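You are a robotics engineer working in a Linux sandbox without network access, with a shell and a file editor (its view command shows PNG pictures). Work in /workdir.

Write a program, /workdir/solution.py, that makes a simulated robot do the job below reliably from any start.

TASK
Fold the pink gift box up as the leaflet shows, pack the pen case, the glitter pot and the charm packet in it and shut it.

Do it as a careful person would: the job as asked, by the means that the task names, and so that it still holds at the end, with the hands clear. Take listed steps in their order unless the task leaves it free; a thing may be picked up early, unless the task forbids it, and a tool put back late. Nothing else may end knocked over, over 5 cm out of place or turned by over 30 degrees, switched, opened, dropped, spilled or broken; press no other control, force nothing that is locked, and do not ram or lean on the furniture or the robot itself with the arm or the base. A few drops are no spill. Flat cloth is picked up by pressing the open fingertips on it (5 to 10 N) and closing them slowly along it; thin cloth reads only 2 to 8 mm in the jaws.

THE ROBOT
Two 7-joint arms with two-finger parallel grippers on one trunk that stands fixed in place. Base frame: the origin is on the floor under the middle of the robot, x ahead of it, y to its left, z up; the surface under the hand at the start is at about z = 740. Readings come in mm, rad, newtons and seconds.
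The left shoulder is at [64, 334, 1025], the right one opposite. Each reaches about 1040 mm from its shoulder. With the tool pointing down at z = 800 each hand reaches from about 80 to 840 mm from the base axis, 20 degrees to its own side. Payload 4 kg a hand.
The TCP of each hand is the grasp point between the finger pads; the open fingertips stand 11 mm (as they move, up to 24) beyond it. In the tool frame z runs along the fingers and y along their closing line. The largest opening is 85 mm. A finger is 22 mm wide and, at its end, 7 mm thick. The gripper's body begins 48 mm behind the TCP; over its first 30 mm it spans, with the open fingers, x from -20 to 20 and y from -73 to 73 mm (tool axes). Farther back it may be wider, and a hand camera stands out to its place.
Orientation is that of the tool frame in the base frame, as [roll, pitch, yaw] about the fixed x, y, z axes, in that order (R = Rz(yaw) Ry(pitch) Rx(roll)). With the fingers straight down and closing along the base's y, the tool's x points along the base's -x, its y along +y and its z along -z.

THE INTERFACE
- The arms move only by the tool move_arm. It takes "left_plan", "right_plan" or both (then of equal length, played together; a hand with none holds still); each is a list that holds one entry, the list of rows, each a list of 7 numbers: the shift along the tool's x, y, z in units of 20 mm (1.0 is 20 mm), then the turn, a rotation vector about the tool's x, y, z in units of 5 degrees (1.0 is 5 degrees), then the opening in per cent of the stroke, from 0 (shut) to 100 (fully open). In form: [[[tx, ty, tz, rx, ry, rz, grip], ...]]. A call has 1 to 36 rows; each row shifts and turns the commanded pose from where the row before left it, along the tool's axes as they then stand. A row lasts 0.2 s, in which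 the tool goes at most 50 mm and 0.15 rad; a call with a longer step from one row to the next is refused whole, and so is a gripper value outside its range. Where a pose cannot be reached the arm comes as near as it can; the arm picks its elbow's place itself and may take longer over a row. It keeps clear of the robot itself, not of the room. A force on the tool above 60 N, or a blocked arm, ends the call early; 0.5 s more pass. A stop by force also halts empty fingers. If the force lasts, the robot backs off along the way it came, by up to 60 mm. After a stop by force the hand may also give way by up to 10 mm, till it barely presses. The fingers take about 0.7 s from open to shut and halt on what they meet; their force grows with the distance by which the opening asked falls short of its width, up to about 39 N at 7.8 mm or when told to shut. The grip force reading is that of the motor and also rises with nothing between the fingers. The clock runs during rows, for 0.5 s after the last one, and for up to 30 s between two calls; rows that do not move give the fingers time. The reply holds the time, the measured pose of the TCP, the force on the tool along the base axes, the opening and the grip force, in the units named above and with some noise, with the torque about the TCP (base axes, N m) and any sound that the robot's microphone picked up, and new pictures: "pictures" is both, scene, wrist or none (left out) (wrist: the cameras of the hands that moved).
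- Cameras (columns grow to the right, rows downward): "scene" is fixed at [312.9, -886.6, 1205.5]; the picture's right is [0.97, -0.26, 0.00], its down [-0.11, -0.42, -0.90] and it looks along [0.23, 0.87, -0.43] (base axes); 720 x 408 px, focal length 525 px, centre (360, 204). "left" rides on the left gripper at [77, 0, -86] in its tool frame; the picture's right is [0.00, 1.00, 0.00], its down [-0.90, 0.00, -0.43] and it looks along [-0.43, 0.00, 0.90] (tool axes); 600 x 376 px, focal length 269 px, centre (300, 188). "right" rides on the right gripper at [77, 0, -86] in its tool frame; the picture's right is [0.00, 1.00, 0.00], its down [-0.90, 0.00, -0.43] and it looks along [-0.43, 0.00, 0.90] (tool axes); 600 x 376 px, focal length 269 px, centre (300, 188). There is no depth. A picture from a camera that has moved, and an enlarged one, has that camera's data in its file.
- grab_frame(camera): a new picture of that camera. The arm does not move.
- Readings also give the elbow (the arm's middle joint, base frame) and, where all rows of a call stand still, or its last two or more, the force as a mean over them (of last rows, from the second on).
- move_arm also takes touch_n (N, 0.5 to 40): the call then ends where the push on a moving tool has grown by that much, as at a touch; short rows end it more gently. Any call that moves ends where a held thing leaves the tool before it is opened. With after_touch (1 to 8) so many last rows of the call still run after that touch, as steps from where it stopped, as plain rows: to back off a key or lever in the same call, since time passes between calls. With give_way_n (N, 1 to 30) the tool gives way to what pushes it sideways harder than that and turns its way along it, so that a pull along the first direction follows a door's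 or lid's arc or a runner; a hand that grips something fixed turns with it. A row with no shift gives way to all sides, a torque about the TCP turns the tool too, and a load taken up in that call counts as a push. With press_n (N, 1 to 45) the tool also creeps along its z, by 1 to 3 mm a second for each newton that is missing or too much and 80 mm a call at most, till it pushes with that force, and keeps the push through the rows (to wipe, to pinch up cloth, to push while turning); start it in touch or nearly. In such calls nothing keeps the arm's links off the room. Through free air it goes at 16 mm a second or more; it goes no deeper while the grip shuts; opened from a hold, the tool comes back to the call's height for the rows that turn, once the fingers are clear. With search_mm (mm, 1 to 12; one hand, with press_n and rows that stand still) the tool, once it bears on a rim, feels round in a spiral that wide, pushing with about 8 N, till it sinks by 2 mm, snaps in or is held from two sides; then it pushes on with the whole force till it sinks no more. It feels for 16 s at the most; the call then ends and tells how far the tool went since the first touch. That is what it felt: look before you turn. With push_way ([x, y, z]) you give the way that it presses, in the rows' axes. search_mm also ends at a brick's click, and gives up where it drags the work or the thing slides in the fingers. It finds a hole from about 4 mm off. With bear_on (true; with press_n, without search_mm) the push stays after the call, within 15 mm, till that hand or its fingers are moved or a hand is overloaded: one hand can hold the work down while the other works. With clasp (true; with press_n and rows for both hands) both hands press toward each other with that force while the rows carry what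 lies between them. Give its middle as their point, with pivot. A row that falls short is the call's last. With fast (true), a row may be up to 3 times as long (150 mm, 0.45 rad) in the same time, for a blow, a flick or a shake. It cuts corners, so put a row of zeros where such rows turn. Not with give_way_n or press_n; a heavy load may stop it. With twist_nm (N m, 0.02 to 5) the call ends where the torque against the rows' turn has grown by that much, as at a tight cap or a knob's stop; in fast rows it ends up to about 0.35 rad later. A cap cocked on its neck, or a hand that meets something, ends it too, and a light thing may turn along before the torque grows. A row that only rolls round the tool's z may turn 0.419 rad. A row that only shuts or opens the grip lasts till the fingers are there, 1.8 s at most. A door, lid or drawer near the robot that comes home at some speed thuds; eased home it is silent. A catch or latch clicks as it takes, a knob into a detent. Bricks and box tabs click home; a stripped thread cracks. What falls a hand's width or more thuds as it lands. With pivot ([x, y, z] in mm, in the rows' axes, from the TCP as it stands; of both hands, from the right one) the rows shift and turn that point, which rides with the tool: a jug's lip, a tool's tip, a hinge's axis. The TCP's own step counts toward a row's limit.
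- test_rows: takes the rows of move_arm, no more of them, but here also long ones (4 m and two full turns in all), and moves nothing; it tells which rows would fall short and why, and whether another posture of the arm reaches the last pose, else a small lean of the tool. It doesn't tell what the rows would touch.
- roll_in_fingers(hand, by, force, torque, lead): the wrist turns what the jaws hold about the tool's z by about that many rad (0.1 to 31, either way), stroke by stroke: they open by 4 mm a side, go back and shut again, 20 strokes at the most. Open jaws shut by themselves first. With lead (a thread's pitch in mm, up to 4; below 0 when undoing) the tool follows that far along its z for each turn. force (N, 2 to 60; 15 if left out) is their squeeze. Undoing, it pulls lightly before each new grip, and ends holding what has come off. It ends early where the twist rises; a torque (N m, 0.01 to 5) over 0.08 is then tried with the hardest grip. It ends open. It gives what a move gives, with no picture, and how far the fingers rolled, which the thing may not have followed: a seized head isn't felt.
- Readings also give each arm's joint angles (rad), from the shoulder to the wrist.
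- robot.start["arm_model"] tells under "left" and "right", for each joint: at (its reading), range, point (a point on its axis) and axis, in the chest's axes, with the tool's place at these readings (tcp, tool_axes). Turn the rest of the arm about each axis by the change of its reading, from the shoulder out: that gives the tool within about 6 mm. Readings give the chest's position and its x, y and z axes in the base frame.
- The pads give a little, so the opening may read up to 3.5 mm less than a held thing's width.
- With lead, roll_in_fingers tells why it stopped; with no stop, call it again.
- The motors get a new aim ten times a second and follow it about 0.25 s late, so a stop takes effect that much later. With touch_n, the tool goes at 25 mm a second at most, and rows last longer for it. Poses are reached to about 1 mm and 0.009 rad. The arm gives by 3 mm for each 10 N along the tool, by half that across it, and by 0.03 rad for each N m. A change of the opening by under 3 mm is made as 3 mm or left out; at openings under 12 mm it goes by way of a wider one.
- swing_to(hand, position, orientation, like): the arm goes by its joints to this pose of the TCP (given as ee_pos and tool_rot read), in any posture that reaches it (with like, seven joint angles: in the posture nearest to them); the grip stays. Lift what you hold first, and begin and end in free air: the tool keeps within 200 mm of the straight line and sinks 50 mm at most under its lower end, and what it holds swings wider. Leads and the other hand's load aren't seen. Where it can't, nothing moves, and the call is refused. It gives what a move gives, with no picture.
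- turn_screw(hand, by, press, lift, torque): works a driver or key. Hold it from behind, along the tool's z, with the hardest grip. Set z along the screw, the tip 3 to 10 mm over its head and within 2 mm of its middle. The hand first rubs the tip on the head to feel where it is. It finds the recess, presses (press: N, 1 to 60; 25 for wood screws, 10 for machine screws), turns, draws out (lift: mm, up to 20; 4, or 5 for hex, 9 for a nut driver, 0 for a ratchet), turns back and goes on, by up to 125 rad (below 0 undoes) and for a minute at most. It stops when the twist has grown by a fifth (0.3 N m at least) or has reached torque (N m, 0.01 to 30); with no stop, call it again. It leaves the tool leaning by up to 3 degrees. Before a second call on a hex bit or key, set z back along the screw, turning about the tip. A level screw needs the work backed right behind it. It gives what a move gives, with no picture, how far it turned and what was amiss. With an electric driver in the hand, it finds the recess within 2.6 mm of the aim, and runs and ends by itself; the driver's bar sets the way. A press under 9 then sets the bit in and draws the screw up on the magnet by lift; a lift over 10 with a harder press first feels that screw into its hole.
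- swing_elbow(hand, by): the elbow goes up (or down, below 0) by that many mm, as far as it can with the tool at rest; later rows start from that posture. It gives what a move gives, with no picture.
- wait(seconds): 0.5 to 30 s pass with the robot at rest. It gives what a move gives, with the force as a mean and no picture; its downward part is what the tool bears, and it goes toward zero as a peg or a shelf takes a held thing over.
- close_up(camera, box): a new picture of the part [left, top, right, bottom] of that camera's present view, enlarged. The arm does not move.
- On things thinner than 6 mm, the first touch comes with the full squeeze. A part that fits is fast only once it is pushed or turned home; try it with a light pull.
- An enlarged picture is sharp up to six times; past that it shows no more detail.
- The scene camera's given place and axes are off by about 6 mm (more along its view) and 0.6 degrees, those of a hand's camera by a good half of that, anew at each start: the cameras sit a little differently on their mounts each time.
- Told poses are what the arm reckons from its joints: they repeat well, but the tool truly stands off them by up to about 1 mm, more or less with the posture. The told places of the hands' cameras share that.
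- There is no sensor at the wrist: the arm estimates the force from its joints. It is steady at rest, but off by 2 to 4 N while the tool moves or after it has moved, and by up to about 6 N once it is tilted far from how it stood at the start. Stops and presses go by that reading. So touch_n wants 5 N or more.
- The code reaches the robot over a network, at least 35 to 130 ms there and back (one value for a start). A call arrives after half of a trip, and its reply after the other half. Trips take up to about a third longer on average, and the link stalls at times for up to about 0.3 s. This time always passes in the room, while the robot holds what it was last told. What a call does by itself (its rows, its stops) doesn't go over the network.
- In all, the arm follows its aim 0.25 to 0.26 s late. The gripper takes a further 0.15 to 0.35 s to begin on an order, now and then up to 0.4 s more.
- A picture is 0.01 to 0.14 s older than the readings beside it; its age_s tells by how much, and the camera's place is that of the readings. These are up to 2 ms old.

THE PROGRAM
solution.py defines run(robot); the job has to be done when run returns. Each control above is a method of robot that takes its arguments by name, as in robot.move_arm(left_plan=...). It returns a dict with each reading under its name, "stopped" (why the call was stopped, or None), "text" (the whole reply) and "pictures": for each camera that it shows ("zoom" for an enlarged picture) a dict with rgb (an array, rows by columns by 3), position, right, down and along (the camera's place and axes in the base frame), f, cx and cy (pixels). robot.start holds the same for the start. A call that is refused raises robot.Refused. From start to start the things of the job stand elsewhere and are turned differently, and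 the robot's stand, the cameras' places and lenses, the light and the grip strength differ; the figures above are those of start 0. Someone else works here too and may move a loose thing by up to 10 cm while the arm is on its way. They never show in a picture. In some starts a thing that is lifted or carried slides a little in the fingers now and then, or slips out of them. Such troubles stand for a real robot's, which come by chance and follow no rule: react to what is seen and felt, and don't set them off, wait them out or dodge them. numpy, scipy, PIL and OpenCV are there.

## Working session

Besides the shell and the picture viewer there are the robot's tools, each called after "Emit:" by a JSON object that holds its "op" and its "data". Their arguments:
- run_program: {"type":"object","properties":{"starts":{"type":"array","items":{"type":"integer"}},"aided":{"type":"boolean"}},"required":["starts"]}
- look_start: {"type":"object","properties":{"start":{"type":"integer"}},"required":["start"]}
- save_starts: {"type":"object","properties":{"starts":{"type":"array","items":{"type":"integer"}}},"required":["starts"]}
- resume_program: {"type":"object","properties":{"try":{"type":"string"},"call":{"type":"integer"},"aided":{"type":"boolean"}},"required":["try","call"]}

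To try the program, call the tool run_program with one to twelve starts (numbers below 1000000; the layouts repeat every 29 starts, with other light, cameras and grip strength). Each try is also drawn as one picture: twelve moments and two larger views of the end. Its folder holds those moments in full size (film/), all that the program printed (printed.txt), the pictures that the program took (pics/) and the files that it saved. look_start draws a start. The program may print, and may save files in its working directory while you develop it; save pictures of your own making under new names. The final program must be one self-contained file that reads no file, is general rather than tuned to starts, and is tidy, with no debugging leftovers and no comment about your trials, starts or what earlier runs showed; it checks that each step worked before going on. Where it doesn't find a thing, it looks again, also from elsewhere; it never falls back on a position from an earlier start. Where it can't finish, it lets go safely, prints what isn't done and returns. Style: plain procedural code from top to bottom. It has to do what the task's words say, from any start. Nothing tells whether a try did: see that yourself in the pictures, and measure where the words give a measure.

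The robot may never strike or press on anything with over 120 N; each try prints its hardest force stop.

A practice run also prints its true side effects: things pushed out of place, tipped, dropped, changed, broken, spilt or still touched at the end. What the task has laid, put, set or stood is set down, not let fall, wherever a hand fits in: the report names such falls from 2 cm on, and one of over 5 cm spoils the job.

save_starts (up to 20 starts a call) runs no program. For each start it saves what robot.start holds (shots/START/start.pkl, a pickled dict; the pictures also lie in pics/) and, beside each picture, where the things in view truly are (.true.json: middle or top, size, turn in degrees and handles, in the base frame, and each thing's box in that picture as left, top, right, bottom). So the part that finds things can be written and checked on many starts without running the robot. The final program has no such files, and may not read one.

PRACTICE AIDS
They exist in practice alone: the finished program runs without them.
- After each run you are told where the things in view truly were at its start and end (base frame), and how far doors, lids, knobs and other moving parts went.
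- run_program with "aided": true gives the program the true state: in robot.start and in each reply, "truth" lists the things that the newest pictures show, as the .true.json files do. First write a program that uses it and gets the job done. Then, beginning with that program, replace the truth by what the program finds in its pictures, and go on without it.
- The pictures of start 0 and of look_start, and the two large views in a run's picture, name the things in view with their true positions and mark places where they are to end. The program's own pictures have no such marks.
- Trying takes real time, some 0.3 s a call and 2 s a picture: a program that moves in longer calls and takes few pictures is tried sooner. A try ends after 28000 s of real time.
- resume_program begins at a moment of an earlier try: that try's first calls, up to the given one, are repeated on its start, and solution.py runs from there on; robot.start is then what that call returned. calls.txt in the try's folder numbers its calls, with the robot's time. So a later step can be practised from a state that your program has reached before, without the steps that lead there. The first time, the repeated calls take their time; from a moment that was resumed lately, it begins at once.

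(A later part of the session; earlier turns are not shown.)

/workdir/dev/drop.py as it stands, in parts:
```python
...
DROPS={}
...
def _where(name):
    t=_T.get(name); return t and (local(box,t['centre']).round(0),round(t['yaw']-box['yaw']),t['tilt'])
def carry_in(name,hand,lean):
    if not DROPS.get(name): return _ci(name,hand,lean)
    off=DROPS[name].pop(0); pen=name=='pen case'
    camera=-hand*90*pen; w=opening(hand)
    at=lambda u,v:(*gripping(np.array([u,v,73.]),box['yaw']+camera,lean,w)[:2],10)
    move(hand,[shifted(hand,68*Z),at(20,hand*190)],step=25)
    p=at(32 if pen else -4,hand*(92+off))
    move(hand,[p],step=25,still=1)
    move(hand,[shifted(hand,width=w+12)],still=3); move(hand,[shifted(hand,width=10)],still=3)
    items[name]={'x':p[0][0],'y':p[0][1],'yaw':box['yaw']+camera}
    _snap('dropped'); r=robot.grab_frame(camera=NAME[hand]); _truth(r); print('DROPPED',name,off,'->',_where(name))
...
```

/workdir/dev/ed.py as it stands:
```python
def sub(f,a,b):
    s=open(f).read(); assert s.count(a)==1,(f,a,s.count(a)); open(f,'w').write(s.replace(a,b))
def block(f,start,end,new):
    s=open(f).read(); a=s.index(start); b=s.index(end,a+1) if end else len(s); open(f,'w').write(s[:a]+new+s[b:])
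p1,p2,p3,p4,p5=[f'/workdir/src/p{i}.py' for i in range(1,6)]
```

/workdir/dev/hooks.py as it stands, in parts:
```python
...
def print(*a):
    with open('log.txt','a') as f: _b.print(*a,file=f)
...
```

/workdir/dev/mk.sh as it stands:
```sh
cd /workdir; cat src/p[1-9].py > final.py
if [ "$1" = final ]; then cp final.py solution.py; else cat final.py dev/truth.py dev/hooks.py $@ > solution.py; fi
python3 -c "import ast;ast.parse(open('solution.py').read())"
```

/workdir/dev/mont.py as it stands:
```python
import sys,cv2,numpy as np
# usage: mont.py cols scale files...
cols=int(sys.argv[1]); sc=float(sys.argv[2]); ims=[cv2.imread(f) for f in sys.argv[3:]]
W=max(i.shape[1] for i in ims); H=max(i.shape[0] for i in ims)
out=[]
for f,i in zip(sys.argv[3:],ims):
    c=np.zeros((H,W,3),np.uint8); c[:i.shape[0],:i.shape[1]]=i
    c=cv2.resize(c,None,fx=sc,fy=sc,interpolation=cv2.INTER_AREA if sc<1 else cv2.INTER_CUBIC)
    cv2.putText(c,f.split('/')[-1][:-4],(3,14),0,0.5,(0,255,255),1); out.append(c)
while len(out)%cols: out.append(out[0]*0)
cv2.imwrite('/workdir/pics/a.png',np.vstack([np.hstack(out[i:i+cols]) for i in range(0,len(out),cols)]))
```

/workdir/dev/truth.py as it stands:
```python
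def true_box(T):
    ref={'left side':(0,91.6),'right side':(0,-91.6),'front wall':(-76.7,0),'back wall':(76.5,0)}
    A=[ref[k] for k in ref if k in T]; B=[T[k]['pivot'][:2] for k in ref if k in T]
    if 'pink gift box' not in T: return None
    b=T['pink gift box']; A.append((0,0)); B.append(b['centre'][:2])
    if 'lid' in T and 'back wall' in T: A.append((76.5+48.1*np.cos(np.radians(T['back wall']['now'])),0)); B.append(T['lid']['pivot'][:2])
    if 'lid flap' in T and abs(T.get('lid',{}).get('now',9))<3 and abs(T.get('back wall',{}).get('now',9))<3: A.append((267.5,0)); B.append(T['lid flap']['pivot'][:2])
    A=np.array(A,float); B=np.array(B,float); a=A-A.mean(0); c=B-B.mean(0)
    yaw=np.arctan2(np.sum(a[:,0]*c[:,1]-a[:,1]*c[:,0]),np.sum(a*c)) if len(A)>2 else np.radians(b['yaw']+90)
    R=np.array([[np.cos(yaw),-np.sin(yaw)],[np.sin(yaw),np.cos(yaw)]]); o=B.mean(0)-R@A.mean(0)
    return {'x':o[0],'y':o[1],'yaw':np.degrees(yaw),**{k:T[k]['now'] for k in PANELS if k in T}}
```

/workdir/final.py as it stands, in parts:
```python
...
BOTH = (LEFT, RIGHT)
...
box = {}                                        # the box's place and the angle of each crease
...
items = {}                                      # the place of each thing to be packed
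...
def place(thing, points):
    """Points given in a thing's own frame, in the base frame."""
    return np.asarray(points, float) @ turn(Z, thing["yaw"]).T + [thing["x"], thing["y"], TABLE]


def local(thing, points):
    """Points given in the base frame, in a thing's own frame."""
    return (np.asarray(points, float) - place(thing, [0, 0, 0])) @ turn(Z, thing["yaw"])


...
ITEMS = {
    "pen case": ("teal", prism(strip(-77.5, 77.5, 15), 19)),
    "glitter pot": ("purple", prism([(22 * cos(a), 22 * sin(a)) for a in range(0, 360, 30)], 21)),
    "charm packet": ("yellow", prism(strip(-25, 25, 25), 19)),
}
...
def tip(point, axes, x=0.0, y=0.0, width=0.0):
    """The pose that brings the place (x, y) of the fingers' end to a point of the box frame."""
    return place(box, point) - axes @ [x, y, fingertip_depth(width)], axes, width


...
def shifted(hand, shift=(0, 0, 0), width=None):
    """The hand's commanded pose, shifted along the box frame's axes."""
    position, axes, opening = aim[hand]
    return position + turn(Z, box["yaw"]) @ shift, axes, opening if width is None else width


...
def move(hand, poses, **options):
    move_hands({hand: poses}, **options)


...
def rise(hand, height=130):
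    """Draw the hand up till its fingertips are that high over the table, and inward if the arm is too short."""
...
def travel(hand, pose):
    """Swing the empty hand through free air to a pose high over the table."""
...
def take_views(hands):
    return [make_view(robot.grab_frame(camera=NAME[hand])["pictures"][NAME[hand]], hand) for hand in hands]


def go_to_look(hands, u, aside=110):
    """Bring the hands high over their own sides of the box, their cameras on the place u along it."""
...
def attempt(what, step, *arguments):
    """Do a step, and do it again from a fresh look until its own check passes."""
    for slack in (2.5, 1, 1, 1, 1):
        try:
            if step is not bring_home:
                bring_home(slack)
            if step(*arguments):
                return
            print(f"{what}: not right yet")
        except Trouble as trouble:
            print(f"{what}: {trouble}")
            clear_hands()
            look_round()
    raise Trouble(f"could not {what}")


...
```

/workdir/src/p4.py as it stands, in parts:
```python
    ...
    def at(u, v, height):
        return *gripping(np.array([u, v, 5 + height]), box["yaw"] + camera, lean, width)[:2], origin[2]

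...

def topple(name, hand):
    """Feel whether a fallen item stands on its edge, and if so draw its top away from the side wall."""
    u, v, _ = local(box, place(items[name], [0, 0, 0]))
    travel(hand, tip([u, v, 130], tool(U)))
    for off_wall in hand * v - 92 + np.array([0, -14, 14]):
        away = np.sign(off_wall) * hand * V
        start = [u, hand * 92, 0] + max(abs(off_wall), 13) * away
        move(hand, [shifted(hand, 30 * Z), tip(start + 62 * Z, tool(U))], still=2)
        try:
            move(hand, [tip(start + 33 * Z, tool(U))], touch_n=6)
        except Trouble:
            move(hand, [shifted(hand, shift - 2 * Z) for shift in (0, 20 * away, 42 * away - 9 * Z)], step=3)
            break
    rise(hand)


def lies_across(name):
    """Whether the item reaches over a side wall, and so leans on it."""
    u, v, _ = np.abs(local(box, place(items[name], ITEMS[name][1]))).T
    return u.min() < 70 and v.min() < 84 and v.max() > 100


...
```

Emit:
{"op": "resume_program", "data": {"try": "070_start93", "call": 217, "aided": true}}

```text
start 93: the program ran to its end; ended at 667 s after 112 calls; force stops 0; side effects: none; picture: runs/080_start93/film.png
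truly, at the start (base frame, mm): pink gift box middle [594.0, 44.0, 741.0], turned -114.0 degrees; pen case middle [573.0, 338.0, 749.0], turned -44.0 degrees; pink gift box inside top [595.0, 43.0, 743.0], turned -114.0 degrees; glitter pot middle [467.0, -228.0, 750.0], turned -118.0 degrees; charm packet middle [594.0, -262.0, 749.0], turned -88.0 degrees; pink gift box left front ear middle [546.0, 191.0, 741.0], turned to -0.0 degrees (shut 90.0, open 0.0); pink gift box wall top middle [476.0, 95.0, 741.0], turned to -0.0 degrees (shut 90.0, open 0.0); pink gift box front wall middle [501.0, 84.0, 741.0], turned to -0.0 degrees (shut 90.0, open 0.0); pink gift box inner wall middle [451.0, 106.0, 741.0], turned to 0.0 degrees (shut 90.0, open 0.0); pink gift box left side middle [640.0, 150.0, 741.0], turned to 0.0 degrees (shut 90.0, open 0.0); pink gift box right front ear middle [453.0, -21.0, 741.0], turned to -0.0 degrees (shut 90.0, open 0.0); pink gift box left back ear middle [732.0, 110.0, 741.0], turned to 0.0 degrees (shut 90.0, open 0.0); pink gift box right side middle [547.0, -62.0, 741.0], turned to 0.0 degrees (shut 90.0, open 0.0); pink gift box back wall middle [686.0, 4.0, 741.0], turned to -0.0 degrees (shut 90.0, open 0.0); pink gift box right back ear middle [639.0, -102.0, 741.0], turned to 0.0 degrees (shut 90.0, open 0.0); pink gift box right lid wing middle [734.0, -132.0, 741.0], turned to 0.0 degrees (shut 90.0, open 0.0)
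truly, at the end (base frame, mm): pink gift box middle [427.0, 44.0, 741.0], turned -90.0 degrees; pen case middle [573.0, 338.0, 749.0], turned -44.0 degrees; pink gift box inside top [429.0, 44.0, 743.0], turned -90.0 degrees; glitter pot middle [467.0, -228.0, 750.0], turned -118.0 degrees; charm packet middle [427.0, -150.0, 749.0], turned -1.0 degrees; pink gift box right side middle [427.0, -46.0, 766.0], turned to 91.5 degrees (shut 90.0, open 0.0); pink gift box right back ear middle [499.0, -19.0, 765.0], turned to 93.5 degrees (shut 90.0, open 0.0); pink gift box wall top middle [354.0, 44.0, 789.0], turned to 92.4 degrees (shut 90.0, open 0.0); pink gift box left side middle [427.0, 135.0, 766.0], turned to 91.4 degrees (shut 90.0, open 0.0); pink gift box inner wall middle [357.0, 44.0, 766.0], turned to 86.7 degrees (shut 90.0, open 0.0); pink gift box front wall middle [350.0, 44.0, 766.0], turned to 89.4 degrees (shut 90.0, open 0.0); pink gift box left back ear middle [499.0, 109.0, 765.0], turned to 93.1 degrees (shut 90.0, open 0.0); pink gift box right lid wing middle [627.0, -60.0, 742.0], turned to 0.0 degrees (shut 90.0, open 0.0); pink gift box back wall middle [528.0, 45.0, 741.0], turned to 0.0 degrees (shut 90.0, open 0.0); pink gift box left lid wing middle [626.0, 150.0, 742.0], turned to 0.0 degrees (shut 90.0, open 0.0); pink gift box lid middle [623.0, 45.0, 742.0], turned to -0.0 degrees (shut 90.0, open 0.0)
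truly, parts that move: pink gift box left front ear turns from 90 (shut) to 0 (open) degrees: -0 at the start, -0 to -0 on the way, -0 at the end; pink gift box wall top turns from 90 (shut) to 0 (open) degrees: -0 at the start, -0 to 92.4 on the way, 92.4 at the end; pink gift box front wall turns from 90 (shut) to 0 (open) degrees: -0 at the start, -0 to 89.4 on the way, 89.4 at the end; pink gift box inner wall turns from 90 (shut) to 0 (open) degrees: 0 at the start, 0 to 86.7 on the way, 86.7 at the end; pink gift box left side turns from 90 (shut) to 0 (open) degrees: 0 at the start, 0 to 91.4 on the way, 91.4 at the end; pink gift box right front ear turns from 90 (shut) to 0 (open) degrees: -0 at the start, -0 to 89.6 on the way, 89.6 at the end; pink gift box left back ear turns from 90 (shut) to 0 (open) degrees: 0 at the start, 0 to 93.1 on the way, 93.1 at the end; pink gift box right side turns from 90 (shut) to 0 (open) degrees: 0 at the start, 0 to 91.5 on the way, 91.5 at the end
```

```bash
cd /workdir; grep -v " ok (" runs/080_start93/log.txt | cut -c1-160;  python3 dev/mont.py 5 0.8 runs/080_start93/s*.png
```

```text
  v1 charm packet (592,-261,2) err -1.8 1.4 0.4 z=749 tilt=0
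   gripped charm packet 47.6 lean 0
   s1 dropped t=545 0.0 -1.0 0 {'RS': 91.5, 'LS': 91.4, 'WT': 92.4, 'RBE': 93.5, 'LBE': 93.1, 'IW': 86.7, 'FW': 89.4} F [ 2.  0. -0.] [1. 1. 1.] w 9.2/0
DROPPED charm packet 6 -> (array([  -3., -107.,   24.]), 91, 90)
  v3 charm packet NONE
  v4 charm packet (417,-67,-2) err -7.4 -5.4 -3.2 z=764 tilt=90
TOPPLE charm packet [ -10. -111.    0.] true (array([  -3., -106.,   24.]), 91, 90)
  at touch [ -10.  -111.5   72.1] [ -10.  -111.5   72.1] [-0.5  0.   1.9]
   s2 drag t=559 1.0 0.0 0 {} F [0. 1. 1.] [-0.  0.  4.] w
  drag [ -10.  -119.    72.7] [-0.3  0.1  3.6] (array([  -3., -110.,   25.]), 91, 99)
   s3 drag t=561 1.0 0.0 0 {} F [0. 1. 1.] [1. 1. 4.] w
  drag [ -10.  -131.    71.5] [1.2 1.1 4.5] (array([  -3., -116.,   26.]), 91, 113)
   s4 drag t=562 1.0 0.0 0 {} F [0. 1. 1.] [-0. -1.  4.] w
  drag [  -9.8 -142.6   67. ] [-0.4 -1.4  3.9] (array([  -3., -122.,   25.]), 91, 128)
   s5 drag t=564 {} F [1. 1. 1.] [-1.  0. -0.] w
  drag [ -10.2 -153.1   61.4] [-0.6  0.4 -0.2] (array([  -3., -122.,   25.]), 91, 128)
   s6 toppled t=566 {} F [1. 1. 0.] [0. 1. 1.] w
AFTER (array([  -3., -122.,   25.]), 91, 128)
  v6 charm packet (422,-84,-2) err -2.3 -5.6 -3.1 z=765 tilt=128
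PACK False
  v7 charm packet (422,-82,-2) err -2.3 -4.1 -3.1 z=765 tilt=128
   gripped charm packet 48.0 lean 0
   TEXT stopped in row 6 (right hand): the held thing left the tool; the commanded pose is now the measured one
   s7 dropped t=598 0.0 -1.0 0 {} F [0. 0. 0.] [ 0. -1.  1.] w 9.6/0
DROPPED charm packet -7 -> (array([   2., -119.,    9.]), -1, 180)
  v9 charm packet (426,-72,-0) err -2.5 2.2 0.6 z=749 tilt=180
TOPPLE charm packet [  -0. -116.    0.] true (array([   2., -118.,    9.]), -1, 180)
   s8 toppled t=617 1.0 -0.0 0 {'RFE': 89.6} F [ 1.  2. -0.] [ 0. -0.  0.] w
AFTER (array([   2., -118.,    9.]), -1, 180)
  v11 charm packet (427,-73,-2) err -1.9 1.5 -0.5 z=749 tilt=180
PACK False
  v12 charm packet (427,-72,-1) err -2.3 2.0 0.3 z=749 tilt=180
   gripped charm packet 47.2 lean 0
   TEXT stopped in row 4 (right hand): the held thing left the tool; the commanded pose is now the measured one
  v15 charm packet (426,-151,0) err -1.3 -0.8 1.1 z=749 tilt=180
TOPPLE charm packet [  -0. -195.    0.] true (array([   1., -194.,    9.]), -1, 180)
   s9 toppled t=663 1.0 -0.0 0 {} F [ 1.  1. -0.] [0. 1. 0.] w
AFTER (array([   1., -194.,    9.]), -1, 180)
  v17 charm packet (425,-149,-1) err -2.2 1.1 -0.0 z=749 tilt=180
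PACK False
RESULT None
   s10 end t=665 -0.0 -1.0 0 {} F [ 1.  1. -1.] [ 0. -1.  0.] w
```

View /workdir/pics/a.png

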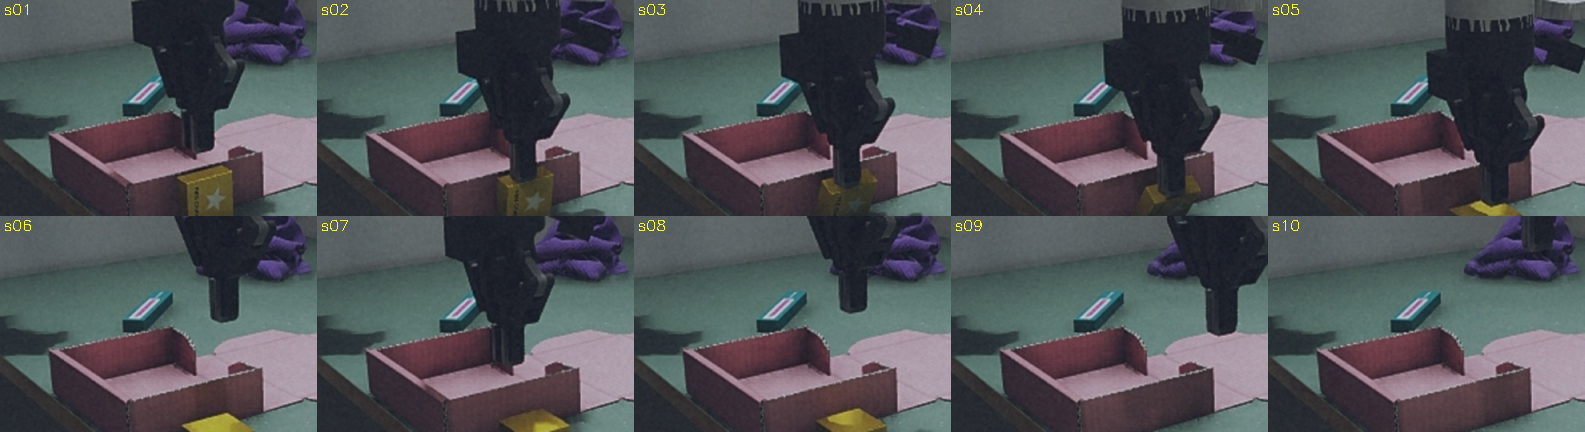

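```bash
cd /workdir; cat > /tmp/e.py <<'EOF'
exec(open('/workdir/dev/ed.py').read())
block(p4,'def topple(name, hand):','def lies_across(','''def feels_top(hand, point):
    """Lower the shut fingertips over the point; tells whether they met something higher than an item lying flat."""
    move(hand, [shifted(hand, 30 * Z), tip(point + 62 * Z, tool(U))], still=2)
    try:
        move(hand, [tip(point + 35 * Z, tool(U))], touch_n=6)
    except Trouble:
        return True
    return False


def topple(name, hand):
    """Feel whether a fallen item stands on its edge, and if so stroke its top away from the side wall, twice."""
    u, v, _ = local(box, place(items[name], [0, 0, 0]))
    travel(hand, tip([u, v, 130], tool(U)))
    for off_wall in hand * v - 92 + np.array([0, -14, 14]):
        away = np.sign(off_wall) * hand * V
        start = [u, hand * 92, 0] + max(abs(off_wall), 13) * away
        stroke = (-2 * Z, 20 * away - 2 * Z, 42 * away - 10 * Z)
        if feels_top(hand, start):
            move(hand, [shifted(hand, shift) for shift in stroke], step=3)
            feels_top(hand, start)
            move(hand, [shifted(hand, shift) for shift in stroke], step=3)
            break
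    rise(hand)


''')
sub(p5,"    for slack in (2.5, 1, 1, 1, 1):\n","    for slack in [2.5] + [1] * 7:\n")
EOF
python3 /tmp/e.py
python3 - <<'EOF'
s=open('/workdir/dev/drop.py').read()
a=s.index("    p=at(32 if pen"); b=s.index("    items[name]={'x':p")
s=s[:a]+'''    p=at(32 if pen else -4,hand*(92+off)); q=at(36 if pen else -12,hand*(92+off-45))
    move(hand,[p,(*q[:2],w+12)],step=25,still=3); move(hand,[shifted(hand,width=10)],still=3); p=q
'''+s[b:]
open('/workdir/dev/drop.py','w').write(s)
EOF
cat > dev/x8.py <<'EOF'
_run=run; _tt=tip_tray; _first=[1]
def tip_tray(hand):
    global tool
    if _first[0] and box['y']<-160:
        _first[0]=0; real=tool
        def tool(camera,way=U,lean=0.0):
            global tool
            tool=real; return real(U)
    _tt(hand)
_sl=shut_lid
def shut_lid():
    go_to_look(BOTH,0); take_views(BOTH); print('BEFORE SHUT',{n:_where(n) for n in ITEMS})
    return _sl()
def run(r):
    g=np.random.default_rng(int(r.start['pictures']['left']['rgb'].sum()))
    DROPS['pen case']=[round(g.uniform(-60,70))] if g.random()<0.6 else []
    DROPS['charm packet' if g.random()<0.6 else 'glitter pot']=[round(g.uniform(-5,28))]
    print('PLAN',DROPS); _run(r)
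EOF
bash dev/mk.sh dev/drop.py dev/x8.py; python3 dev/dry.py 2; rm -rf src_081; cp -r src src_081
```

```text
2 (547.0, -166.0, 30.0) calls 394 {'fold_box/survey/go_to_look:-1:roll': 10, 'fold_box/bring_home/slide_by_wall~:1:roll': 8, 'fold_box/bring_home/slide_by_wall:1:roll': 8, 'fold_box/fold_front/roll_inner_wall:1:gap': 14, 'bring_home/slide_by_wall~:1:gap': 2, 'bring_home/slide_by_wall:1:gap': 2, 'bring_home/look_round/look/go_to_look:1:gap': 2, 'shut_lid:1:gap': 17, 'shut_lid:-1:gap': 16}
```

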